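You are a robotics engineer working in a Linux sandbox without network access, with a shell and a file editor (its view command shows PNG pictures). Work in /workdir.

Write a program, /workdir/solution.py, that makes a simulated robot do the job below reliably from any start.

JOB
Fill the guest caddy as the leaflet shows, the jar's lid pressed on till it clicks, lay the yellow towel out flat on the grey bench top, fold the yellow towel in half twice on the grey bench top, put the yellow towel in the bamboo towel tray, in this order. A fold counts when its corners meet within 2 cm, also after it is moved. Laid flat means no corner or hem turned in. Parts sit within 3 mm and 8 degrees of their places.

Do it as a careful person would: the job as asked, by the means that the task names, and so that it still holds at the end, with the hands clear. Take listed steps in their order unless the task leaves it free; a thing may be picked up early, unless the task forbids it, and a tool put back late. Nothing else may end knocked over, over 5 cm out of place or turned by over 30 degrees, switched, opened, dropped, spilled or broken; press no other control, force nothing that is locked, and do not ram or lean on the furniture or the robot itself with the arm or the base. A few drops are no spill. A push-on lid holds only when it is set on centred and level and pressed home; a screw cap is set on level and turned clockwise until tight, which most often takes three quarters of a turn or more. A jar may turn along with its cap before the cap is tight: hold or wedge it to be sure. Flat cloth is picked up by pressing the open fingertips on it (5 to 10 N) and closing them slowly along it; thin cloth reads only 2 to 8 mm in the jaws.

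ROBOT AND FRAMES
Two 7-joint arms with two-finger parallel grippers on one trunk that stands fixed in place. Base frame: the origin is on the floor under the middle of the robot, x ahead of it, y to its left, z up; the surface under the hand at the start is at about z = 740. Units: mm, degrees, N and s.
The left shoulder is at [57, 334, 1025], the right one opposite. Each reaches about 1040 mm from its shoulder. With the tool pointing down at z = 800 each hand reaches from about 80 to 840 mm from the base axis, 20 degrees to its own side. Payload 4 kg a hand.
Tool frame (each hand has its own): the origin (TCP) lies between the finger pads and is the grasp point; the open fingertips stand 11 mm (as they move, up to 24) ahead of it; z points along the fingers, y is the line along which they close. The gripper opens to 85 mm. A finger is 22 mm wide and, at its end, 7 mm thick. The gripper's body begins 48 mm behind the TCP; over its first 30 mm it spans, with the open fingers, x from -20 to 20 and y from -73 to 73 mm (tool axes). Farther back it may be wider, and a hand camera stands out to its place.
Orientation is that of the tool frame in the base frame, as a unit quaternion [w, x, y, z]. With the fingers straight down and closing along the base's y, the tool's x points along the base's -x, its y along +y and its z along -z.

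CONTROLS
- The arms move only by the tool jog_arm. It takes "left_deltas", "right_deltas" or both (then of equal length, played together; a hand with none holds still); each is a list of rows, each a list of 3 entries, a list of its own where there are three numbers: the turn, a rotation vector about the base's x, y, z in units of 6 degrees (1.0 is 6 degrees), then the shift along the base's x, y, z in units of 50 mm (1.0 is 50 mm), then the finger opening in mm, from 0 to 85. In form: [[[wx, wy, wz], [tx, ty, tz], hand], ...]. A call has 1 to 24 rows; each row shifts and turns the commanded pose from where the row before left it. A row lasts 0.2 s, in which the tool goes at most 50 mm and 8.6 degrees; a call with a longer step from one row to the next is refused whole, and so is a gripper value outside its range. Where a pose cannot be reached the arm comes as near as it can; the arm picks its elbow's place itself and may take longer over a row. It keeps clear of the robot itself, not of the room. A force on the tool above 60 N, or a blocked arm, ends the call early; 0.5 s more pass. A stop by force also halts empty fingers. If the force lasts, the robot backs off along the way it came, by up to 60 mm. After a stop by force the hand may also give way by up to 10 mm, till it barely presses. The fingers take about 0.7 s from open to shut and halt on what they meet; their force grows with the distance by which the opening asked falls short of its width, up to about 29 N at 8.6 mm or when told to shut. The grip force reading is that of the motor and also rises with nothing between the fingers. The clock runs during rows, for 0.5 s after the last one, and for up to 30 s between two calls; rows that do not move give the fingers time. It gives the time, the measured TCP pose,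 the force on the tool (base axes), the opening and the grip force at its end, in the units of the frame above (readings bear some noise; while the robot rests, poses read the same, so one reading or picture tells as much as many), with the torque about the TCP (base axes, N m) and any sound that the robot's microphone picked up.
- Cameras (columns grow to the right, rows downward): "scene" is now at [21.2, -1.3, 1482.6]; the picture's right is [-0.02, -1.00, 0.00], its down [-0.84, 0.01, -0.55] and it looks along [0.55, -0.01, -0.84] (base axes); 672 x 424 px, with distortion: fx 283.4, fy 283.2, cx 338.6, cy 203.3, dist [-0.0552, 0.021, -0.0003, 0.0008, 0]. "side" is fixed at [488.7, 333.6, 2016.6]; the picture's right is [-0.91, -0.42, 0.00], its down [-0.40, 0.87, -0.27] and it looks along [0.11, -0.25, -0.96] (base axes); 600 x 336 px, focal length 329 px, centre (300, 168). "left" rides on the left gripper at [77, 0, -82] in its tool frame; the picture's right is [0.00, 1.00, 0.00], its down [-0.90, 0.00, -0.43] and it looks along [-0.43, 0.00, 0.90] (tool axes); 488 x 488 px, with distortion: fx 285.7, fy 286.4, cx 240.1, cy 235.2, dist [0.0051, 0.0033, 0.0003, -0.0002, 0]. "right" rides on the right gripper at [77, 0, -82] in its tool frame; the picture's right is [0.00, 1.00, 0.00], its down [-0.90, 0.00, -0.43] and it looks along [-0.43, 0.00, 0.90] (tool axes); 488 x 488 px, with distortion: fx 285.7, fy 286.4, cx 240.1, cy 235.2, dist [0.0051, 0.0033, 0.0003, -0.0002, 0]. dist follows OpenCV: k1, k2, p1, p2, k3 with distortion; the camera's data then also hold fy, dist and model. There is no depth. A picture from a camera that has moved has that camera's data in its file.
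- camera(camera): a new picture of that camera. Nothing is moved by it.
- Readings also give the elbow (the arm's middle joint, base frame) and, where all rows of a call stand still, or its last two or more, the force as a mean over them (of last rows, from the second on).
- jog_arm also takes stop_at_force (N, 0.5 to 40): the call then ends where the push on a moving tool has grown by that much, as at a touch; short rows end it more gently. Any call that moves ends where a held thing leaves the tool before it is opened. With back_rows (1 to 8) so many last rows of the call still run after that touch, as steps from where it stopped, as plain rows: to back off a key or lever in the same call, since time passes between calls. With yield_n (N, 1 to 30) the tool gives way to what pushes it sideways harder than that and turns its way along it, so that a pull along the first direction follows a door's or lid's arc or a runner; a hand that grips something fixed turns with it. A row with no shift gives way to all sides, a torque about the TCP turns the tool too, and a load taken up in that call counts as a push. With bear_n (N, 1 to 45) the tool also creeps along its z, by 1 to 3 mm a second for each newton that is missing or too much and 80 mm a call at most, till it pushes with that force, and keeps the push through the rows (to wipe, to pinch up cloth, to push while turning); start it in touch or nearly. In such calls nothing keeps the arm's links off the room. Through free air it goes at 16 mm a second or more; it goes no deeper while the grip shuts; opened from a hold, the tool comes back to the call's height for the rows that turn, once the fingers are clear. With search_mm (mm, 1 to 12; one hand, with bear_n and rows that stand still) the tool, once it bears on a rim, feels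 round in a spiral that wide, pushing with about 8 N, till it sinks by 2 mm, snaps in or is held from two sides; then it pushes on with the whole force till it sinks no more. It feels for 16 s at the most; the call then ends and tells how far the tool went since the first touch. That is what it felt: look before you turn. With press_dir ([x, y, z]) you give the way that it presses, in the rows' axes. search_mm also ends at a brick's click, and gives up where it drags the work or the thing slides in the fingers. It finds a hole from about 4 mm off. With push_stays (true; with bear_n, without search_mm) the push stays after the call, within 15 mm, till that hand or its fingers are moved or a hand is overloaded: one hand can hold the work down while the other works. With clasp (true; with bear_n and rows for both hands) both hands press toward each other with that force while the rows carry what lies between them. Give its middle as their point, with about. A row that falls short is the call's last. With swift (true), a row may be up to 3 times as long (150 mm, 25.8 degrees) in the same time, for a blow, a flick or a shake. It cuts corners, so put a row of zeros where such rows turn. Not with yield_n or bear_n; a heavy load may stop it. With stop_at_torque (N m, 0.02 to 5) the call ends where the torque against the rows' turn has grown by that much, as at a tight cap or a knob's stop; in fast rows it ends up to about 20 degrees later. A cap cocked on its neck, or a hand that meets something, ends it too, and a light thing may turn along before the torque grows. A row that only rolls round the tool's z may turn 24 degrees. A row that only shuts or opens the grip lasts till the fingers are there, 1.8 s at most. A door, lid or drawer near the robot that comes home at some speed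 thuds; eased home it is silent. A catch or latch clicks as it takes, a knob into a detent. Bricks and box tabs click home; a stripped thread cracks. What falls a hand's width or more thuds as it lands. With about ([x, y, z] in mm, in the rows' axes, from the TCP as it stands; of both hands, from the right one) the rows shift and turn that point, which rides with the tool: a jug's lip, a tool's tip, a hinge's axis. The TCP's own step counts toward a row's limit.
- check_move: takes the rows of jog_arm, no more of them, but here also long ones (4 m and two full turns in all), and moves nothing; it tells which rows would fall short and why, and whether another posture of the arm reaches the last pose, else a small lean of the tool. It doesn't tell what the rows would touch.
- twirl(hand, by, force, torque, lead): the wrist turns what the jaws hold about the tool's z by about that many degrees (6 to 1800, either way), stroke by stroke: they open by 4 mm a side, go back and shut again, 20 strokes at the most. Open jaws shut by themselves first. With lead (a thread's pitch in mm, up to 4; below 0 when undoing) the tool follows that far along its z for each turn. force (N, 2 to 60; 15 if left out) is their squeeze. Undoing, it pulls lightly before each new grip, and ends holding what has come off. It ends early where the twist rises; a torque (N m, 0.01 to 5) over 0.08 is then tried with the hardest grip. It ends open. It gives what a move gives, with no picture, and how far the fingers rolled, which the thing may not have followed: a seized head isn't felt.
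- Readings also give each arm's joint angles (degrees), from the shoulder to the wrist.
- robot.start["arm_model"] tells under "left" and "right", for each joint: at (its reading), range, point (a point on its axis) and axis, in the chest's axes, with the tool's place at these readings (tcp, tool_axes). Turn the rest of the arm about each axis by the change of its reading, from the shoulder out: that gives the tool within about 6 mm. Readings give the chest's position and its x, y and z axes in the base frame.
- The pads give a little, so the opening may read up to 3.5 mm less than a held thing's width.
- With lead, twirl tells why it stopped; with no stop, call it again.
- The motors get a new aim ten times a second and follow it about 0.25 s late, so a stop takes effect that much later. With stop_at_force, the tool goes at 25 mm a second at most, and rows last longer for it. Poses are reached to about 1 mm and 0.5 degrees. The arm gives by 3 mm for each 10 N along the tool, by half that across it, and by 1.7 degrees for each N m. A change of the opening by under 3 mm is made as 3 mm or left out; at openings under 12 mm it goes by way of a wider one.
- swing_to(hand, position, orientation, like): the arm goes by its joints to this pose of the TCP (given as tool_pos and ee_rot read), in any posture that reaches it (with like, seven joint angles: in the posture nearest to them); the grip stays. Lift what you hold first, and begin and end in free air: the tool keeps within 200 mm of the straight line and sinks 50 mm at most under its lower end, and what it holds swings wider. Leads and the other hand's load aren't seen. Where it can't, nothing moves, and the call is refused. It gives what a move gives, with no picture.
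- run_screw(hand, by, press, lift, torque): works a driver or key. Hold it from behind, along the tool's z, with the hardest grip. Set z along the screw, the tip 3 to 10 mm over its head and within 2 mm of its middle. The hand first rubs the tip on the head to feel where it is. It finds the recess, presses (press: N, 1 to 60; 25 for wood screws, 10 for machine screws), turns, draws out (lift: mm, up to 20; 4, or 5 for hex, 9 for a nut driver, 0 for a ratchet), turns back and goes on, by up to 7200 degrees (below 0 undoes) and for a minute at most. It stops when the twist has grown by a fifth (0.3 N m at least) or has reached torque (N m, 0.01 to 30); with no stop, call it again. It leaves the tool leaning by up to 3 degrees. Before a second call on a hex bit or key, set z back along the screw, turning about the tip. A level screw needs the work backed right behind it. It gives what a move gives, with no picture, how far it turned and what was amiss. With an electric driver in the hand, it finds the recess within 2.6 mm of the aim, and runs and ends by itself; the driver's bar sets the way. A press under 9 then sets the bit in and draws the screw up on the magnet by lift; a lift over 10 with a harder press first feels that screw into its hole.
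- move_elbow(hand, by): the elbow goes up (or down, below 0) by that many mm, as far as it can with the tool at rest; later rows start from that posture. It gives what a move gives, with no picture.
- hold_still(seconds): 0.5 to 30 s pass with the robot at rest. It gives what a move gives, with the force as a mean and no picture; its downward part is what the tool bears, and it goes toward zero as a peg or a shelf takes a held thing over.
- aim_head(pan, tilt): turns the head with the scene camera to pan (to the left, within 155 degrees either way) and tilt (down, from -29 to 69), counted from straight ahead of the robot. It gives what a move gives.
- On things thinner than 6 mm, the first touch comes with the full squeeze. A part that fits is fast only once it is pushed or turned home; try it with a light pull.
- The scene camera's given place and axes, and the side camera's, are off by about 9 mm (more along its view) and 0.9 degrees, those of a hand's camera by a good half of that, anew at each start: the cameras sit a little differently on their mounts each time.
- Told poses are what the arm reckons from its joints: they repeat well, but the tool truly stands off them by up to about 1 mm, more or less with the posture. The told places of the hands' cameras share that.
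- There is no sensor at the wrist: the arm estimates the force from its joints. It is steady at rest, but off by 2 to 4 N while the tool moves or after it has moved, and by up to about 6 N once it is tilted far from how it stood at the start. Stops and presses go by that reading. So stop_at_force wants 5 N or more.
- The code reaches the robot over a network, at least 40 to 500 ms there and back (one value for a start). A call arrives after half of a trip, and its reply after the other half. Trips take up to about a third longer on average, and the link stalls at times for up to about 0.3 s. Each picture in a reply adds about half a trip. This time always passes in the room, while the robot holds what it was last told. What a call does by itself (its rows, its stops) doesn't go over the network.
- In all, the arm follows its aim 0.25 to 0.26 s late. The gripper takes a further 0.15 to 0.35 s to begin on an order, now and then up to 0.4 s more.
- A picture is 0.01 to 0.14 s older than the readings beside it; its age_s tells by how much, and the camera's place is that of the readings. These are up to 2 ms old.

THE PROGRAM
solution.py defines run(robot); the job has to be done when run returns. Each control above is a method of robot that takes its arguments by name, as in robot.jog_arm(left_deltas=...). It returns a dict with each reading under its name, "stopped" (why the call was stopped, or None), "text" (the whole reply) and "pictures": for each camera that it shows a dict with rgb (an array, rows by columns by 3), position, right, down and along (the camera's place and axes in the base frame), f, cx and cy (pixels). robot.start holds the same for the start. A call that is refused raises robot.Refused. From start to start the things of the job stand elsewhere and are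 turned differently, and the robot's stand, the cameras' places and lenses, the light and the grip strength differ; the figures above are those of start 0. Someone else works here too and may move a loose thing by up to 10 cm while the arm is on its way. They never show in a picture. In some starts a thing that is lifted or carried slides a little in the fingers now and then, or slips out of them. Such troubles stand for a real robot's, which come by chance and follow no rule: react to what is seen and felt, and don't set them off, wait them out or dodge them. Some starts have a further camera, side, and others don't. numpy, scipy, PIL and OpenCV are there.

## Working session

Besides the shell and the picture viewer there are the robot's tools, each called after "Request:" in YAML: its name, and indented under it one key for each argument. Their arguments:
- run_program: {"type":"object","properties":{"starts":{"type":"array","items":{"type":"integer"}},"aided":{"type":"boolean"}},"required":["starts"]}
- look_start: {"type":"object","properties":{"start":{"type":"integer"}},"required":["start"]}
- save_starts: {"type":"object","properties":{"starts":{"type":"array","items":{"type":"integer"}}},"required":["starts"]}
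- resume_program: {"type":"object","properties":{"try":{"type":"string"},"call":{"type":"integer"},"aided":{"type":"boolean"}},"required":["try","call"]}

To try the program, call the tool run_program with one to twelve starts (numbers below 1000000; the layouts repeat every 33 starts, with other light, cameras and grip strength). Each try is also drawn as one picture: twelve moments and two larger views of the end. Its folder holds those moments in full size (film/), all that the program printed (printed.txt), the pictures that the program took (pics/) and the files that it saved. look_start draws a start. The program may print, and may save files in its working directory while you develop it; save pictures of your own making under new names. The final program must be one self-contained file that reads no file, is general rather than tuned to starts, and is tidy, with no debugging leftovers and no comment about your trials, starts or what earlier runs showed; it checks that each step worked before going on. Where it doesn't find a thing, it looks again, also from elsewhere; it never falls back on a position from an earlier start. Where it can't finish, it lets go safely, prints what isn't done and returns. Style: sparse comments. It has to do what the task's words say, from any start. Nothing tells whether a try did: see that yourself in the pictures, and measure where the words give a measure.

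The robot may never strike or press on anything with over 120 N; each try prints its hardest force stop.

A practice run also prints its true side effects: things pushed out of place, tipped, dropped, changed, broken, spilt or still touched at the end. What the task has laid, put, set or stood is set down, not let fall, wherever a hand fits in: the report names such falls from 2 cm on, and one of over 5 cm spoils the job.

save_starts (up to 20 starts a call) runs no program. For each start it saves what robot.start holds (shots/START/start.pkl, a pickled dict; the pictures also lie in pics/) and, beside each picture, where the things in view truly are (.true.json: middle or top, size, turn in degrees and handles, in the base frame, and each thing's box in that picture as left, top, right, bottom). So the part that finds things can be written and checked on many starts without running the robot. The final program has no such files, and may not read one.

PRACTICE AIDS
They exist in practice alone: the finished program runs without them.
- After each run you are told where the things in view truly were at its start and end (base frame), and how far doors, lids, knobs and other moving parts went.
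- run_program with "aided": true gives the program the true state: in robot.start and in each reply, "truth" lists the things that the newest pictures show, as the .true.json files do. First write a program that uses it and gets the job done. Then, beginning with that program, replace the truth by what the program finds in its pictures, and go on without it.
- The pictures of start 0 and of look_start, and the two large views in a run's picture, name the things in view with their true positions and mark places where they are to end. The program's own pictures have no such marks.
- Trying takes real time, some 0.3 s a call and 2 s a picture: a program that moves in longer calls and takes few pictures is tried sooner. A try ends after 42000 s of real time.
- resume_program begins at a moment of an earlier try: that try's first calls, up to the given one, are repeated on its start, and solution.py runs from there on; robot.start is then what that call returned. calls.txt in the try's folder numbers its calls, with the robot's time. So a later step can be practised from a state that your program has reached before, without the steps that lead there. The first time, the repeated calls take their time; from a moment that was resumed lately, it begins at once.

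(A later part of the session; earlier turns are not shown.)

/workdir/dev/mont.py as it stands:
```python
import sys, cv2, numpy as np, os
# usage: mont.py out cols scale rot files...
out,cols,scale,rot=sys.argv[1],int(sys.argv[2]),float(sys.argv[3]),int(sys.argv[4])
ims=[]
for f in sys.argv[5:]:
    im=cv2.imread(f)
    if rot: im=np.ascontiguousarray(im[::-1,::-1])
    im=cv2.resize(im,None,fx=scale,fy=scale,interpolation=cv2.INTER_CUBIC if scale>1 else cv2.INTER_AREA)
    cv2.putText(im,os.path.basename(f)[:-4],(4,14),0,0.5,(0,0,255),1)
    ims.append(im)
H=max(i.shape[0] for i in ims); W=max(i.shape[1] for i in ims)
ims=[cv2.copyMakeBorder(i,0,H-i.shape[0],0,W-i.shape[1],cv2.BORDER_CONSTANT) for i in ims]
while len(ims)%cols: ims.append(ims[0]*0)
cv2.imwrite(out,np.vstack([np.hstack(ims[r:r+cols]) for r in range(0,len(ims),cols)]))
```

Request:
run_program:
  starts: [0]

```text
start 0: the program ran to its end; ended at 98 s after 83 calls; force stops 0; side effects: none; picture: runs/004_start0/film.png
truly, at the start (base frame, mm): walnut guest caddy middle [597.0, 142.0, 753.0], turned -128.0 degrees; green shampoo bottle middle [738.0, 417.0, 786.0], turned -87.0 degrees; yellow conditioner bottle middle [733.0, 507.0, 786.0], turned -87.0 degrees; blue shower gel bottle middle [740.0, 372.0, 786.0], turned -87.0 degrees; pink body milk bottle middle [735.0, 462.0, 786.0], turned -87.0 degrees; cotton pad jar middle [667.0, 501.0, 769.0], turned -173.0 degrees; white tumbler middle [669.0, 388.0, 785.0], turned -87.0 degrees; guest soap dish middle [532.0, 464.0, 754.0], turned -87.0 degrees; lavender soap bar middle [597.0, 475.0, 758.0], turned -87.0 degrees; wooden jar lid middle [599.0, 385.0, 754.0], turned -87.0 degrees; yellow towel middle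 [638.0, -74.0, 762.0], its own corners [[625.0, 11.0, 743.0], [557.0, -100.0, 752.0], [550.0, -215.0, 747.0], [670.0, 14.0, 776.0]], 25% lying open; grey bench top top [600.0, -10.0, 740.0], turned -90.0 degrees; bamboo towel tray top [630.0, -450.0, 746.0], turned -90.0 degrees; cream toiletries tray middle [632.0, 432.0, 746.0], turned -87.0 degrees; guest caddy leaflet middle [891.0, 176.0, 873.0], turned -90.0 degrees
truly, at the end (base frame, mm): walnut guest caddy middle [597.0, 142.0, 753.0], turned -128.0 degrees; green shampoo bottle middle [738.0, 417.0, 786.0], turned -87.0 degrees; yellow conditioner bottle middle [733.0, 507.0, 786.0], turned -87.0 degrees; blue shower gel bottle middle [740.0, 372.0, 786.0], turned -87.0 degrees; pink body milk bottle middle [735.0, 462.0, 786.0], turned -87.0 degrees; cotton pad jar middle [667.0, 501.0, 769.0], turned -173.0 degrees; white tumbler middle [680.0, 383.0, 785.0], turned -74.0 degrees; guest soap dish middle [532.0, 464.0, 754.0], turned -87.0 degrees; lavender soap bar middle [597.0, 475.0, 758.0], turned -87.0 degrees; wooden jar lid middle [599.0, 385.0, 754.0], turned -87.0 degrees; yellow towel middle [638.0, -74.0, 762.0], its own corners [[625.0, 11.0, 743.0], [557.0, -100.0, 752.0], [550.0, -215.0, 747.0], [670.0, 14.0, 776.0]], 25% lying open; grey bench top top [600.0, -10.0, 740.0], turned -90.0 degrees; bamboo towel tray top [630.0, -450.0, 746.0], turned -90.0 degrees; cream toiletries tray middle [632.0, 432.0, 746.0], turned -87.0 degrees; bamboo towel tray middle [630.0, -450.0, 754.0], turned -90.0 degrees
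h as was asked; the commanded pose now lies on the row's line, as far along as the tool got
left goal [400. 200. 735.] at [399.3 200.8 764.1] j [16.8, 36.3, -5.3, 121.9, 8.5, 22.4, 151.0] elb [298.9, 263.0, 1364.0] F [-1.9, -0.3, 1.3] t 90.0
time_s: 90.0
left_tool_pos: [399.3, 200.8, 764.1]
left_ee_rot: [-0.002, -0.001, 1.0, 0.002]
left_contact_force: [-1.9, -0.3, 1.3]
left_ft_torque: [0.07, -0.12, 0.05]
left_opening: 20.3
left_gripper_force: 0.0
left_joint angles: [16.8, 36.3, -5.3, 121.9, 8.5, 22.4, 151.0]
left_elbow: [298.9, 263.0, 1364.0]
right_tool_pos: [349.9, -300.1, 1000.1]
right_ee_rot: [0.0, 0.0, 1.0, 0.0]
right_contact_force: [1.5, -2.1, 0.7]

   later [399.6, 200.7, 764.1] [-1.2, -0.3, 0.1] 20.3
left goal [400. 200. 780.] at [401.3 200.1 778.9] j [15.7, 34.1, -6.5, 121.7, 8.3, 24.3, 151.3] elb [288.1, 271.0, 1373.9] F [-1.9, -0.9, -0.6] t 92.6
left goal [400. 200. 780.] at [400.3 199.9 780.3] j [16.2, 34.0, -6.3, 121.2, 8.4, 25.5, 150.9] elb [287.1, 269.9, 1374.1] F [-0.3, 0.0, -1.3] t 93.9
left goal [400. 200. 780.] at [400.  200.1 780.4] j [15.7, 33.8, -6.5, 121.9, 8.3, 24.4, 151.2] elb [286.1, 271.9, 1374.8] F [-1.3, 0.2, 0.1] t 94.6
stopped stopped in row 6 (left hand): the force on the tool changed by as much as was asked; the commanded pose now lies on the row's line, as far along as the tool got
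left goal [400. 200. 735.] at [399.6 199.6 763.9] j [16.2, 36.2, -6.0, 122.4, 9.1, 21.5, 150.4] elb [300.1, 265.9, 1364.9] F [-0.4, -0.2, 1.0] t 96.6
time_s: 96.6
left_tool_pos: [399.6, 199.6, 763.9]
left_ee_rot: [0.002, 0.0, 1.0, -0.002]
left_contact_force: [-0.4, -0.2, 1.0]
left_ft_torque: [-0.07, 0.06, 0.14]
left_opening: 0.0
left_gripper_force: 20.4
left_joint angles: [16.2, 36.2, -6.0, 122.4, 9.1, 21.5, 150.4]
left_elbow: [300.1, 265.9, 1364.9]
right_tool_pos: [349.9, -300.1, 1000.1]
right_ee_rot: [0.0, 0.0, 1.0, 0.0]
right_contact_force: [1.3, -2.2, 0.7]
rig
   later [399.6, 199.7, 763.9] [-0.5, 0.3, 0.4] 0.0
left goal [400. 200. 780.] at [400.3 200.5 780.1] j [15.8, 34.1, -6.7, 121.2, 9.0, 25.5, 150.4] elb [288.1, 271.2, 1373.8] F [-0.7, -0.1, -1.4] t 98.4
{'stopped': None, 'text': 'left hand would fall short: row 1 (row 1: joint 4 at its end (1 is at the shoulder); short by 119.0 mm and 0.0 degrees; no clear posture reaches the last pose from here)', 'left hand would fall short': 'row 1 (row 1: joint 4 at its end (1 is at the shoulder); short by 119.0 mm and 0.0 degrees; no clear posture reaches the last pose from here)', 'pictures': {}}
```

```bash
cd /workdir; grep -E "^(ik|left goal|   later|stopped|left_opening)" runs/004_start0/printed.txt | cut -c1-190; P=runs/004_start0/pics; ls $P/*left.png | tr '\n' ' '; python3 dev/mont.py v/a.png 4 0.9 1 $(ls $P/*left.png | tail -n +2 | head -16)
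```

```text
ik [ 11.3  21.4  10.   92.   -4.1  66.9 175. ] 23.798419854394457 [ 212.7  305.4 1416.2]
left_opening: 85.0
left goal [575.1 142.  891.7] at [575.5 143.  891.9] j [17.6, 40.0, -4.1, 77.9, 3.1, 62.0, 158.1] elb [319.1, 254.1, 1346.8] F [-0.5, -0.3, -0.3] t 7.9
   later [575.5, 143.1, 892.0] [0.002, 0.002, 1.0, 0.0] fk [575.5 142.7 891.6]
left goal [586.  123.  891.7] at [586.  123.1 892.1] j [27.5, 42.1, 11.6, 74.0, -8.8, 64.7, 104.9] elb [313.1, 203.8, 1336.0] F [-0.2, 0.4, -0.7] t 11.2
   later [586.0, 123.1, 892.0] [-0.001, -0.501, 0.866, -0.002] fk [585.8 122.5 891.6]
left goal [607.9 123.  891.7] at [607.3 121.9 890.4] j [33.3, 46.1, 25.8, 69.1, -19.8, 69.0, 52.5] elb [318.0, 167.8, 1315.1] F [-1.0, -0.3, -1.7] t 15.3
   later [607.3, 121.9, 890.5] [0.002, 0.866, -0.5, 0.001] fk [607.5 122.4 890.3]
left goal [618.9 142.  891.7] at [619.3 142.6 892.6] j [37.1, 49.1, 39.7, 68.0, -30.2, 72.9, 1.1] elb [320.2, 142.0, 1297.0] F [-1.8, -0.3, -1.3] t 18.7
   later [619.2, 142.3, 892.6] [-0.001, 1.0, 0.001, 0.0] fk [619.8 143.1 893.2]
left goal [608.  161.  891.7] at [608.3 160.2 891.9] j [42.0, 50.8, 52.5, 72.5, -39.6, 75.1, -50.5] elb [310.0, 116.0, 1287.0] F [-0.4, -0.4, -1.8] t 22.0
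   later [608.4, 160.5, 892.0] [0.0, 0.867, 0.499, -0.001] fk [608.2 161.2 891.3]
left goal [586.  161.  891.7] at [585.4 161.6 892. ] j [49.6, 53.8, 66.6, 78.6, -48.9, 78.3, -103.3] elb [288.8, 75.1, 1269.0] F [-0.2, -0.2, -0.4] t 25.4
   later [585.7, 161.4, 892.0] [0.0, 0.5, 0.866, 0.003] fk [586.1 162.1 892.2]
left goal [581.1 155.4 834.5] at [581.7 154.8 835. ] j [50.4, 49.8, 61.4, 104.6, -75.3, 55.4, -94.1] elb [274.0, 85.3, 1292.2] F [-0.8, 0.0, -0.7] t 27.9
   later [581.4, 155.0, 834.2] [0.162, 0.341, 0.924, -0.063] fk [581.  155.4 834.1]
left goal [550. 142. 900.] at [548.8 142.  899.9] j [48.7, 42.9, 49.5, 84.7, -33.9, 67.7, -14.0] elb [256.9, 117.1, 1330.1] F [-0.5, 0.4, -1.6] t 32.9
left goal [550. 142. 900.] at [551.  142.7 899.7] j [33.9, 37.5, 22.2, 83.2, -14.9, 62.2, 81.0] elb [276.9, 191.0, 1357.0] F [-0.5, 0.0, -0.2] t 36.2
left goal [560. 200. 900.] at [559.9 199.5 900.2] j [27.5, 36.3, 21.6, 85.3, -14.5, 61.1, 87.1] elb [285.0, 219.0, 1363.1] F [-0.7, -0.9, -0.8] t 37.2
left goal [560. 200. 900.] at [559.7 199.9 899.2] j [27.4, 36.7, 21.6, 84.7, -14.5, 61.8, 87.1] elb [288.2, 218.9, 1361.0] F [-0.2, -0.6, -0.1] t 38.0
left goal [560. 200. 900.] at [560.3 199.7 900.5] j [27.4, 36.3, 21.5, 85.2, -14.3, 61.1, 87.5] elb [285.1, 220.2, 1362.9] F [-2.2, 0.3, -0.2] t 38.8
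left goal [532.  455.  858.6] at [532.3 455.4 858.5] j [-1.1, 36.5, 21.8, 94.3, -16.2, 52.2, 119.0] elb [311.9, 340.9, 1362.2] F [-0.6, -0.6, -0.9] t 41.5
   later [532.3, 454.4, 858.5] [0.0, 0.708, -0.707, 0.001] fk [532.  454.6 858.2]
left goal [597.  431.  858.6] at [597.6 429.6 858.9] j [1.1, 43.0, 20.8, 80.9, -16.2, 59.2, 112.8] elb [348.1, 329.9, 1331.1] F [-2.2, 0.3, 0.6] t 43.7
   later [597.5, 430.0, 859.3] [0.0, 0.708, -0.706, -0.001] fk [597.9 430.1 859.3]
left goal [667.  441.  888.6] at [666.5 442.6 887.9] j [-1.0, 50.0, 21.8, 60.4, -17.2, 72.3, 110.7] elb [383.9, 341.9, 1294.1] F [0.0, 0.7, 0.4] t 46.7
   later [666.5, 442.5, 887.9] [-0.002, 0.708, -0.706, 0.0] fk [666.4 442.9 887.5]
left goal [735.  441.  898.6] at [734.7 441.5 899.5] j [-4.7, 61.9, 20.5, 31.5, -18.2, 88.4, 105.4] elb [431.0, 365.9, 1221.1] F [-2.1, -0.6, -0.9] t 49.0
   later [734.5, 441.6, 899.2] [-0.001, -0.706, 0.708, -0.001] fk [734.4 442.4 898.7]
left goal [560. 350. 930.] at [560.9 349.8 930.2] j [11.3, 32.5, 22.2, 85.9, -13.2, 64.2, 103.7] elb [285.1, 290.9, 1377.9] F [-1.0, -0.4, -1.0] t 52.6
left goal [532.  467.  814.8] at [531.6 466.7 814.2] j [5.8, 40.7, 24.9, 99.1, -9.7, 40.9, 110.4] elb [335.9, 307.8, 1341.9] F [-1.1, -1.0, -0.7] t 54.2
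   later [531.9, 467.1, 815.1] [-0.063, 0.705, -0.703, -0.061] fk [532.2 467.3 814.8]
left goal [599.  382.  801.1] at [598.5 383.1 800.7] j [35.8, 58.7, 42.3, 84.6, -0.3, 50.8, 81.3] elb [358.0, 124.0, 1238.9] F [-0.2, -2.1, -0.9] t 57.5
   later [598.5, 383.0, 800.9] [-0.216, 0.675, -0.673, -0.213] fk [598.2 383.4 800.8]
left goal [450. 350. 930.] at [449.1 350.5 931.1] j [9.7, 18.6, 16.6, 107.6, -6.3, 54.5, 144.9] elb [195.1, 313.2, 1423.0] F [-0.6, 0.0, -1.5] t 60.8
left goal [525.4 460.2 801.9] at [525.6 459.5 802. ] j [6.4, 35.9, 20.9, 127.6, 6.2, -9.5, 151.3] elb [307.9, 307.9, 1363.9] F [-0.4, 0.7, -0.9] t 62.6
   later [525.8, 460.5, 801.5] [0.247, -0.252, 0.933, 0.069] fk [526.  461.1 801.8]
left goal [400. 200. 900.] at [401.  198.9 899.6] j [19.1, 18.7, -2.3, 114.3, 1.3, 46.7, 157.8] elb [189.1, 291.0, 1422.8] F [-0.3, -0.5, 0.2] t 66.7
left goal [400. 200. 780.] at [399.4 200.4 779.7] j [18.0, 33.9, -3.6, 121.5, 4.8, 25.0, 154.6] elb [284.8, 263.0, 1374.2] F [-0.7, 0.4, -0.4] t 67.8
left goal [400. 200. 780.] at [400.3 200.1 779.4] j [17.6, 33.8, -3.9, 121.8, 4.7, 24.3, 154.8] elb [283.9, 264.2, 1374.9] F [-1.0, -1.1, -0.4] t 68.7
stopped stopped in row 10 (left hand): the force on the tool changed by as much as was asked; the commanded pose now lies on the row's line, as far along as the tool got
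left goal [400. 200. 735.] at [400.6 200.1 750.7] j [18.1, 38.1, -3.3, 122.5, 5.9, 19.5, 153.7] elb [307.9, 255.0, 1356.0] F [0.3, 1.5, 1.2] t 71.3
left_opening: 85.0
   later [400.5, 199.9, 750.8] [-0.2, 0.9, 0.8] 85.0
left goal [400. 200. 780.] at [399.2 200.5 780.4] j [18.0, 33.6, -4.0, 121.9, 6.1, 24.6, 153.1] elb [282.8, 262.9, 1375.2] F [-0.7, 0.1, -2.0] t 73.2
left goal [400. 200. 780.] at [400.7 199.7 779.7] j [16.8, 34.0, -4.9, 121.2, 5.6, 25.2, 154.0] elb [286.1, 267.0, 1374.0] F [-1.6, -0.1, -1.4] t 74.5
left goal [400. 200. 780.] at [399.4 200.  779.9] j [18.0, 33.8, -4.1, 121.8, 6.1, 24.6, 153.0] elb [284.1, 262.9, 1375.1] F [-0.2, -0.5, -0.7] t 75.2
stopped stopped in row 8 (left hand): the force on the tool changed by as much as was asked; the commanded pose now lies on the row's line, as far along as the tool got
left goal [400. 200. 735.] at [400.9 199.3 758.9] j [18.2, 37.0, -3.8, 122.1, 7.0, 21.1, 152.2] elb [302.1, 255.9, 1361.0] F [-0.6, 0.8, 0.9] t 77.4
left_opening: 60.5
   later [400.8, 199.3, 759.0] [-0.3, 0.7, 0.4] 60.5
left goal [400. 200. 780.] at [399.3 200.6 779.9] j [17.0, 33.9, -5.1, 121.5, 6.8, 25.1, 152.5] elb [286.1, 267.0, 1374.0] F [-1.2, -0.6, -2.2] t 79.2
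left goal [400. 200. 780.] at [400.3 199.9 779.6] j [16.2, 34.0, -5.7, 121.4, 6.6, 25.0, 153.1] elb [287.0, 269.9, 1374.1] F [-0.5, 0.4, -0.9] t 80.5
left goal [400. 200. 780.] at [400.1 200.  780.5] j [16.4, 33.7, -5.6, 121.9, 6.9, 24.4, 153.1] elb [285.0, 268.9, 1375.1] F [-1.1, -0.1, -0.8] t 81.4
stopped stopped in row 7 (left hand): the force on the tool changed by as much as was asked; the commanded pose now lies on the row's line, as far along as the tool got
left goal [400. 200. 735.] at [400.4 200.2 762.5] j [17.5, 36.4, -4.5, 122.2, 7.9, 21.5, 151.5] elb [299.1, 260.2, 1363.9] F [-1.1, 0.2, -0.1] t 83.5
left_opening: 40.2
   later [400.3, 200.2, 762.5] [-1.0, -0.2, -0.4] 40.2
left goal [400. 200. 780.] at [399.5 200.  779.9] j [16.7, 34.0, -5.6, 121.4, 7.6, 25.2, 151.7] elb [286.1, 268.1, 1373.9] F [-1.4, -0.8, -0.9] t 86.0
left goal [400. 200. 780.] at [399.3 199.2 779.9] j [16.4, 33.8, -5.9, 122.0, 7.5, 24.1, 151.8] elb [284.9, 268.9, 1375.1] F [-0.9, 0.5, -1.5] t 87.3
left goal [400. 200. 780.] at [400.8 199.9 780. ] j [16.6, 34.0, -5.7, 121.2, 7.7, 25.3, 151.7] elb [287.3, 268.1, 1374.0] F [-0.8, -0.3, -0.2] t 88.1
stopped stopped in row 6 (left hand): the force on the tool changed by as much as was asked; the commanded pose now lies on the row's line, as far along as the tool got
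left goal [400. 200. 735.] at [399.3 200.8 764.1] j [16.8, 36.3, -5.3, 121.9, 8.5, 22.4, 151.0] elb [298.9, 263.0, 1364.0] F [-1.9, -0.3, 1.3] t 90.0
left_opening: 20.3
   later [399.6, 200.7, 764.1] [-1.2, -0.3, 0.1] 20.3
left goal [400. 200. 780.] at [401.3 200.1 778.9] j [15.7, 34.1, -6.5, 121.7, 8.3, 24.3, 151.3] elb [288.1, 271.0, 1373.9] F [-1.9, -0.9, -0.6] t 92.6
left goal [400. 200. 780.] at [400.3 199.9 780.3] j [16.2, 34.0, -6.3, 121.2, 8.4, 25.5, 150.9] elb [287.1, 269.9, 1374.1] F [-0.3, 0.0, -1.3] t 93.9
left goal [400. 200. 780.] at [400.  200.1 780.4] j [15.7, 33.8, -6.5, 121.9, 8.3, 24.4, 151.2] elb [286.1, 271.9, 1374.8] F [-1.3, 0.2, 0.1] t 94.6
stopped stopped in row 6 (left hand): the force on the tool changed by as much as was asked; the commanded pose now lies on the row's line, as far along as the tool got
left goal [400. 200. 735.] at [399.6 199.6 763.9] j [16.2, 36.2, -6.0, 122.4, 9.1, 21.5, 150.4] elb [300.1, 265.9, 1364.9] F [-0.4, -0.2, 1.0] t 96.6
left_opening: 0.0
   later [399.6, 199.7, 763.9] [-0.5, 0.3, 0.4] 0.0
left goal [400. 200. 780.] at [400.3 200.5 780.1] j [15.8, 34.1, -6.7, 121.2, 9.0, 25.5, 150.4] elb [288.1, 271.2, 1373.8] F [-0.7, -0.1, -1.4] t 98.4
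runs/004_start0/pics/000_left.png runs/004_start0/pics/005_left.png runs/004_start0/pics/009_left.png runs/004_start0/pics/012_left.png runs/004_start0/pics/016_left.png runs/004_start0/pics/020_left.png runs/004_start0/pics/023_left.png runs/004_start0/pics/027_left.png runs/004_start0/pics/037_left.png runs/004_start0/pics/040_left.png runs/004_start0/pics/044_left.png runs/004_start0/pics/047_left.png runs/004_start0/pics/052_left.png runs/004_start0/pics/055_left.png runs/004_start0/pics/060_left.png runs/004_start0/pics/066_left.png runs/004_start0/pics/074_left.png runs/004_start0/pics/081_left.png runs/004_start0/pics/088_left.png runs/004_start0/pics/095_left.png 
```

View /workdir/v/a.png

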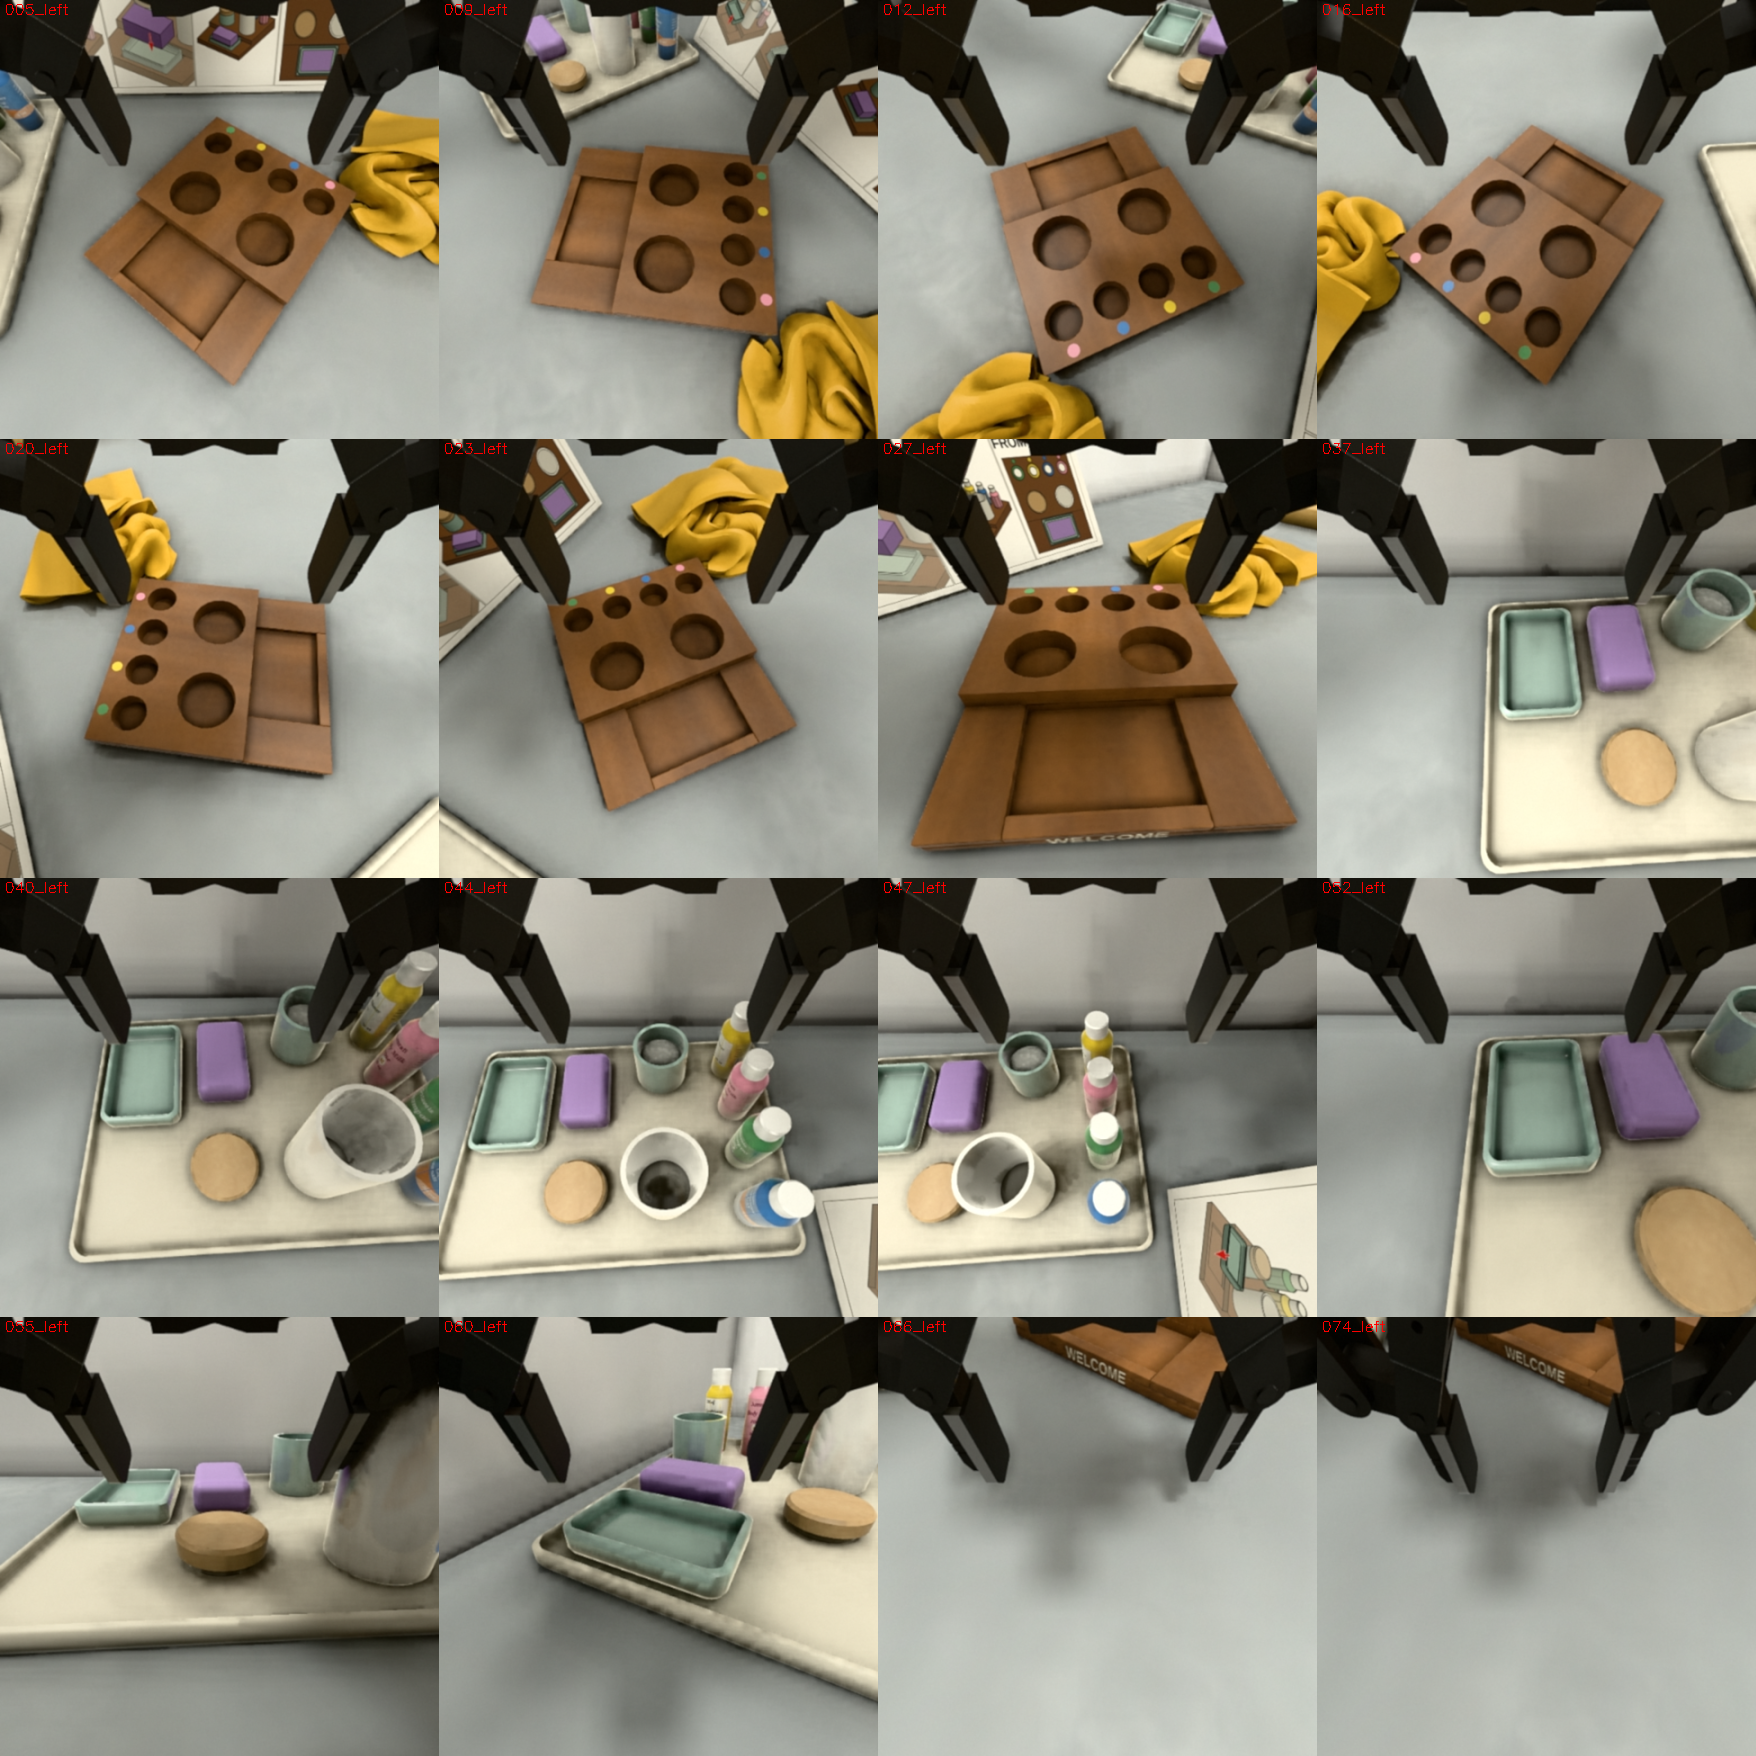

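```bash
cd /workdir && cat > dev/geo0.py <<'EOF'
import numpy as np, cv2, json, glob
from scipy.optimize import least_squares
np.set_printoptions(precision=2, suppress=True, linewidth=200)
def load(f):
    d=json.load(open(f[:-4]+'.json')); d['rgb']=cv2.imread(f)[:,:,::-1].copy(); return d
def pose(d,cal):
    R=np.array([d['right'],d['down'],d['along']],float).T
    u,_,v=np.linalg.svd(R); R=u@v
    return np.array(d['position'])+R@cal[:3], R@cv2.Rodrigues(np.radians(cal[3:6]))[0]
def proj(d,cal,P):
    p,R=pose(d,cal); c=(np.atleast_2d(P)-p)@R
    x,y=c[:,0]/c[:,2],c[:,1]/c[:,2]; k1,k2,p1,p2,k3=d.get('dist',[0]*5); r=x*x+y*y; g=1+k1*r+k2*r*r+k3*r**3
    s=1+(cal[6] if len(cal)>6 else 0)
    return np.c_[s*d['f']*(x*g+2*p1*x*y+p2*(r+2*x*x))+d['cx'], s*d.get('fy',d['f'])*(y*g+p1*(r+2*y*y)+2*p2*x*y)+d['cy']]
def ortho(d,cal,c,yaw,z,w,h,s):
    u,v=np.meshgrid(np.arange(-w,w,1/s),np.arange(h,-h,-1/s)); a=np.radians(yaw)
    P=np.c_[c[0]+np.cos(a)*u.ravel()-np.sin(a)*v.ravel(),c[1]+np.sin(a)*u.ravel()+np.cos(a)*v.ravel(),np.full(u.size,z)]
    q=proj(d,cal,P).astype(np.float32).reshape(*u.shape,2)
    return cv2.remap(d['rgb'],q,None,cv2.INTER_CUBIC)
EOF
cat > dev/t1.py <<'EOF'
from geo0 import *
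D=[load(f'../runs/004_start0/pics/{n}_left.png') for n in '005 009 012 016 020 023 027'.split()]
a=np.radians(-128); Rz=np.array([[np.cos(a),-np.sin(a)],[np.sin(a),np.cos(a)]])
loc=np.array([[-60,92],[-20,92],[20,92],[60,92.]])
W=np.c_[loc@Rz.T+[597,142],np.full(4,766.)]
obs=[]
for i,d in enumerate(D):
    lab=cv2.cvtColor(d['rgb'],cv2.COLOR_RGB2LAB).astype(float); g=d['rgb'][:,:,1].astype(float)
    for j,q in enumerate(proj(d,np.zeros(6),W)):
        best=None
        x,y=np.round(q).astype(int); r=14
        win=cv2.GaussianBlur(g,(0,0),2)-cv2.GaussianBlur(g,(0,0),6)
        brown=(lab[:,:,1]>135)&(lab[:,:,2]>138)&(g<110)
        m=(~brown[y-r:y+r+1,x-r:x+r+1]).astype(np.uint8)
        n,l,st,ce=cv2.connectedComponentsWithStats(m)
        c=[k for k in range(1,n) if 12<st[k,4]<220 and st[k,0]>0 and st[k,1]>0 and st[k,0]+st[k,2]<2*r+1 and st[k,1]+st[k,3]<2*r+1]
        if c:
            k=max(c,key=lambda k:st[k,4]); obs.append((i,j,ce[k]+[x-r,y-r]))
print(len(obs))
for nc in (6,7):
    def res(x):
        P=np.c_[x[nc:].reshape(4,2),np.full(4,766.)]
        return np.concatenate([proj(D[i],x[:nc],P[j])[0]-q for i,j,q in obs])
    s=least_squares(res,np.r_[np.zeros(nc),W[:,:2].ravel()],loss='soft_l1',f_scale=0.5)
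    print(s.x[:nc], np.std(s.fun), (s.x[nc:].reshape(4,2)-[597,142])@Rz)
    if nc==6: cal=s.x[:6]; print(s.fun.reshape(-1,2).T)
np.save('cal0.npy',cal)
out=[]
for z in (766,754):
    o=np.median([ortho(d,cal,[597,142],-128,z,100,115,4) for d in D[:6]],axis=0).astype(np.uint8)
    o=np.clip(o*1.5,0,255).astype(np.uint8)
    for t in range(-100,101,10):
        cv2.line(o,(400+4*t,0),(400+4*t,8 if t%50 else 20),(255,0,0),1); cv2.line(o,(0,460-4*t),(8 if t%50 else 20,460-4*t),(255,0,0),1)
    out.append(o)
cv2.imwrite('../v/a.png',np.hstack(out)[:,:,::-1])
EOF
cd dev && python3 t1.py
```

```text
3
[-2.29 -1.33 -1.24  1.17  0.41 -0.39] 2.7273190371868485e-07 [[-60.    92.  ]
 [-20.    92.  ]
 [ 20.    92.  ]
 [ 56.47  92.74]]
[[ 0. -0.  0.]
 [ 0. -0.  0.]]
[-2.25 -1.44 -0.18  1.18  0.41 -0.24 -0.02] 1.7386329243904174e-07 [[-60.    92.  ]
 [-20.    92.  ]
 [ 20.    92.  ]
 [ 57.65  94.22]]
```

View /workdir/v/a.png

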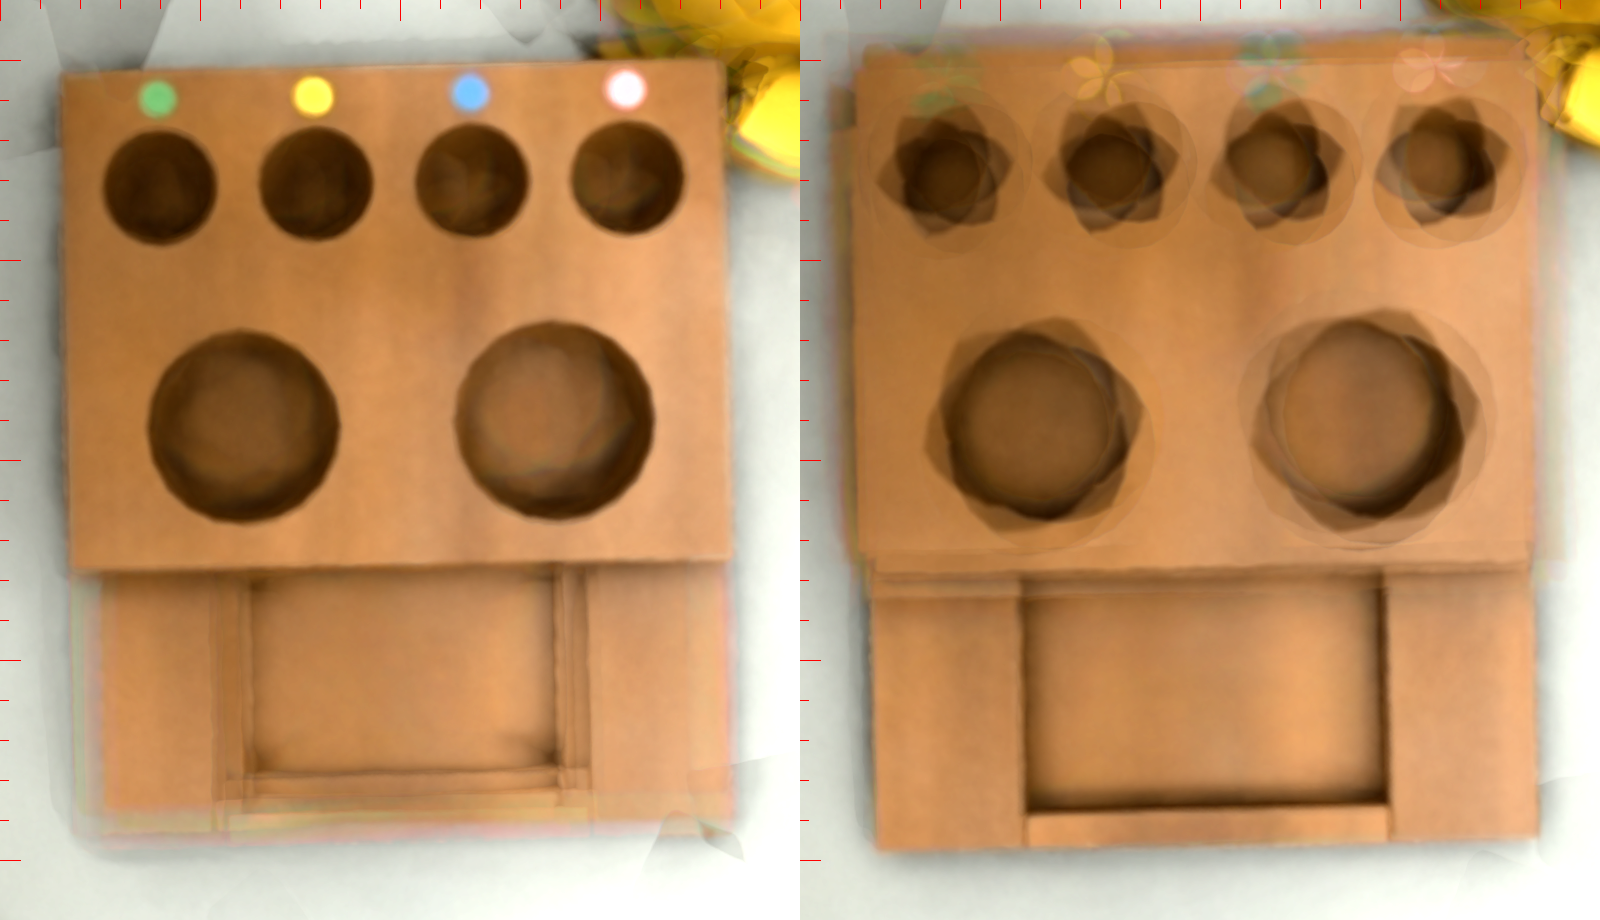

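```bash
cd /workdir && cat >> dev/geo0.py <<'EOF'
def circle(cx,cy,z,r,n=32):
    a=np.arange(n)*2*np.pi/n
    return np.c_[cx+r*np.cos(a),cy+r*np.sin(a),np.full(n,z)], np.c_[-np.sin(a),np.cos(a),np.zeros(n)]
def line(a,b,n):
    a=np.array(a,float);b=np.array(b,float); t=(np.arange(n)+.5)/n
    return a+t[:,None]*(b-a), np.tile((b-a)/np.linalg.norm(b-a),(n,1))
def edges(d,cal,P,T,rng):
    q=proj(d,cal,P); t=proj(d,cal,P+T*0.5)-q; t/=np.linalg.norm(t,axis=1)[:,None]; n=np.c_[t[:,1],-t[:,0]]
    s=np.arange(-rng-1,rng+1.01,0.25)
    img=d.setdefault('fl',d['rgb'].astype(np.float32))
    pr=0
    for k in (-1,0,1):
        pts=(q[:,None]+s[None,:,None]*n[:,None]+k*t[:,None]).astype(np.float32)
        pr=pr+cv2.remap(img,pts,None,cv2.INTER_CUBIC)/3
    g=np.linalg.norm(pr[:,4:]-pr[:,:-4],axis=2); ss=s[2:-2]
    i=np.argmax(g[:,1:-1],axis=1)+1; r=np.arange(len(i))
    a,b,c=g[r,i-1],g[r,i],g[r,i+1]; off=np.clip(0.5*(a-c)/np.minimum(a-2*b+c,-1e-6),-1,1)
    dark=pr.mean(2).min(1)
    ok=(b>=a)&(b>=c)&(b>4)&(q.min(1)>5)&(q.max(1)<483)&(dark>8)
    return q+n*(ss[i]+off*.25)[:,None],n,ok
EOF
cat > dev/t2.py <<'EOF'
from geo0 import *
D=[load(f'../runs/004_start0/pics/{n}_left.png') for n in '005 009 012 016 020 023 027'.split()]
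names='x y yaw sp ydot rdot yh rh xb1 xb2 yb rb1 rb2 w ytop ystep zlow xr yr ybot'.split()
x0=dict(x=595,y=142,yaw=-127,sp=40,ydot=92,rdot=4.5,yh=70,rh=15,xb1=-40,xb2=40,yb=10,rb1=25,rb2=26,w=85,ytop=100,ystep=-26,zlow=754,xr=47,yr=-90,ybot=-100)
def model(v):
    m=dict(zip(names,v)); C=[]
    for k in (-1.5,-.5,.5,1.5):
        C+=[circle(k*m['sp'],m['ydot'],766,m['rdot'],12),circle(k*m['sp'],m['yh'],766,m['rh'],24)]
    C+=[circle(m['xb1'],m['yb'],766,m['rb1']),circle(m['xb2'],m['yb'],766,m['rb2'])]
    w=m['w'];z=m['zlow']
    C+=[line([-w,m['ytop'],766],[w,m['ytop'],766],16),line([-w,m['ystep'],766],[w,m['ystep'],766],16),line([-w,m['ybot'],z],[w,m['ybot'],z],16),line([-40,m['yr'],z],[40,m['yr'],z],12)]
    for s in (-1,1):
        C+=[line([s*w,-25,766],[s*w,98,766],12),line([s*w,-98,z],[s*w,-35,z],8),line([s*m['xr'],-86,z],[s*m['xr'],-38,z],8)]
    P=np.vstack([c[0] for c in C]);T=np.vstack([c[1] for c in C]); a=np.radians(m['yaw'])
    R=np.array([[np.cos(a),-np.sin(a),0],[np.sin(a),np.cos(a),0],[0,0,1]])
    return P@R.T+[m['x'],m['y'],0],T@R.T
for nc in (6,7):
  x=np.r_[np.load('cal0.npy'),np.zeros(nc-6),[x0[n] for n in names]]
  for rng in (5,4,3,2,2):
    P,T=model(x[nc:]); E=[edges(d,x[:nc],P,T,rng) for d in D]
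    def res(x):
        P,_=model(x[nc:])
        return np.concatenate([((proj(d,x[:nc],P)-q)*n).sum(1)[ok] for d,(q,n,ok) in zip(D,E)]+[[10*(x[nc+names.index('ytop')]+x[nc+names.index('ybot')])]])
    s=least_squares(res,x,loss='cauchy',f_scale=0.5); x=s.x
  print(x[:nc],np.median(np.abs(s.fun)),{n:round(float(v),2) for n,v in zip(names,x[nc:])})
  if nc==6:
    np.save('cal1.npy',x[:6]); xx=x.copy()
    for d,(q,n,ok) in zip(D,E):
        def r1(v):
            P,_=model(np.r_[v,x[nc+3:]]); return ((proj(d,x[:nc],P)-q)*n).sum(1)[ok]
        s1=least_squares(r1,x[nc:nc+3],loss='cauchy',f_scale=.5); print('   view',s1.x,np.median(np.abs(s1.fun)))
x=xx
im=cv2.resize(D[6]['rgb'],None,fx=3,fy=3,interpolation=cv2.INTER_CUBIC)
for q in proj(D[6],x[:6],model(x[6:])[0]): cv2.circle(im,tuple(np.round((q+.5)*3-.5).astype(int)),2,(0,255,255),-1)
cv2.imwrite('../v/a.png',im[::-1,::-1,::-1][450:1400])
EOF
cd dev && python3 t2.py
```

```text
[-1.85 -4.08 -6.    0.61  0.24  0.31] 0.1817709960321347 {'x': 598.17, 'y': 141.36, 'yaw': -127.52, 'sp': 39.89, 'ydot': 92.27, 'rdot': 4.56, 'yh': 69.66, 'rh': 14.55, 'xb1': -39.88, 'xb2': 39.84, 'yb': 7.85, 'rb1': 24.47, 'rb2': 25.48, 'w': 84.59, 'ytop': 99.6, 'ystep': -27.96, 'zlow': 753.64, 'xr': 46.92, 'yr': -90.77, 'ybot': -99.6}
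   view [ 598.42  141.48 -127.48] 0.11829350653565393
   view [ 598.21  141.35 -127.48] 0.12596022514928526
   view [ 598.04  141.2  -127.44] 0.15677328090928555
   view [ 598.17  141.38 -127.48] 0.17157936053554843
   view [ 598.2   141.44 -127.6 ] 0.14141955654098115
   view [ 598.14  141.17 -127.58] 0.12948531289804605
   view [ 598.02  141.49 -127.56] 0.22764829858345842
[-1.94 -3.99 -6.66  0.66  0.26  0.27 -0.01] 0.18005599550264997 {'x': 598.19, 'y': 141.35, 'yaw': -127.48, 'sp': 40.37, 'ydot': 93.35, 'rdot': 4.61, 'yh': 70.47, 'rh': 14.72, 'xb1': -40.36, 'xb2': 40.34, 'yb': 7.92, 'rb1': 24.76, 'rb2': 25.78, 'w': 85.6, 'ytop': 100.74, 'ystep': -28.32, 'zlow': 753.61, 'xr': 47.45, 'yr': -91.82, 'ybot': -100.74}
```

View /workdir/v/a.png

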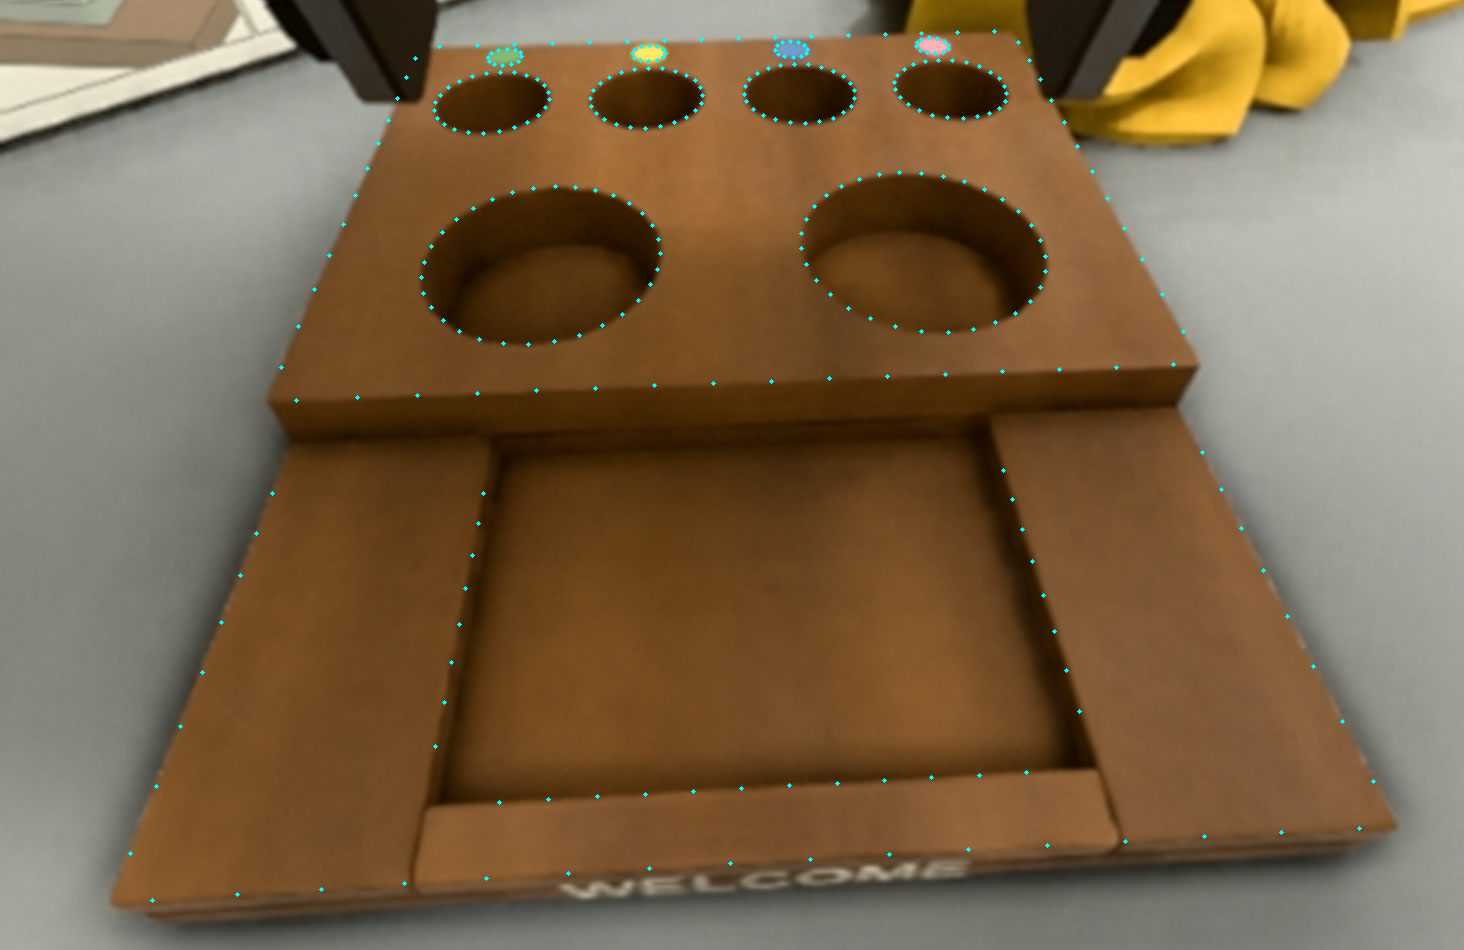

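```bash
cd /workdir && cat > dev/t3.py <<'EOF'
from geo0 import *
cal=np.load('cal1.npy')
L=lambda n:load(f'../runs/004_start0/pics/{n}_left.png')
def rrect(c,yaw,z,w,h):
    a=np.radians(yaw);R=np.array([[np.cos(a),-np.sin(a)],[np.sin(a),np.cos(a)]])
    p=[np.r_[R@[sx*w/2,sy*h/2]+c,z] for sx,sy in((1,1),(-1,1),(-1,-1),(1,-1))]
    return np.vstack([line(p[i],p[(i+1)%4],16)[0] for i in range(4)])
o=np.array([1,-.5])
M=[]
for c in ([738,417],[733,507],[740,372],[735,462]):
    c=c+o; M+=[circle(*c,746,14,20)[0],circle(*c,804,14,20)[0],circle(*c,826,9.5,20)[0],circle(*c,812,9.5,20)[0]]
c=[667,501]+o; M+=[circle(*c,792,24)[0],circle(*c,792,20)[0],circle(*c,746,24)[0]]
c=[669,388]+o; M+=[circle(*c,824,25)[0],circle(*c,824,22)[0],circle(*c,746,25)[0]]
c=[599,385]+o; M+=[circle(*c,763,24)[0],circle(*c,753,24)[0]]
M+=[rrect([532,464]+o,-87,763,92,60),rrect([532,464]+o,-87,763,84,52),rrect([532,464]+o,-87,749,84,52),rrect([597,475]+o,-87,770,70,40)]
M=np.vstack(M); out=[]
for n,box in (('047',(100,50,400,350)),('055',(110,200,410,400)),('060',(100,150,400,450)),('052',(10,60,310,360))):
    d=L(n); im=cv2.resize(d['rgb'],None,fx=3,fy=3,interpolation=cv2.INTER_CUBIC)
    for q in proj(d,cal,M): cv2.circle(im,tuple(np.round((q+.5)*3-.5).astype(int)),1,(255,0,0),-1)
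    x0,y0=box[:2]; y0=min(y0,188); out.append(im[3*y0:3*y0+900,3*x0:3*x0+900][::-1,::-1,::-1])
cv2.imwrite('../v/a.png',np.vstack([np.hstack(out[:2]),np.hstack(out[2:])]))
EOF
cd dev && python3 t3.py
```

```text
(no output)
```

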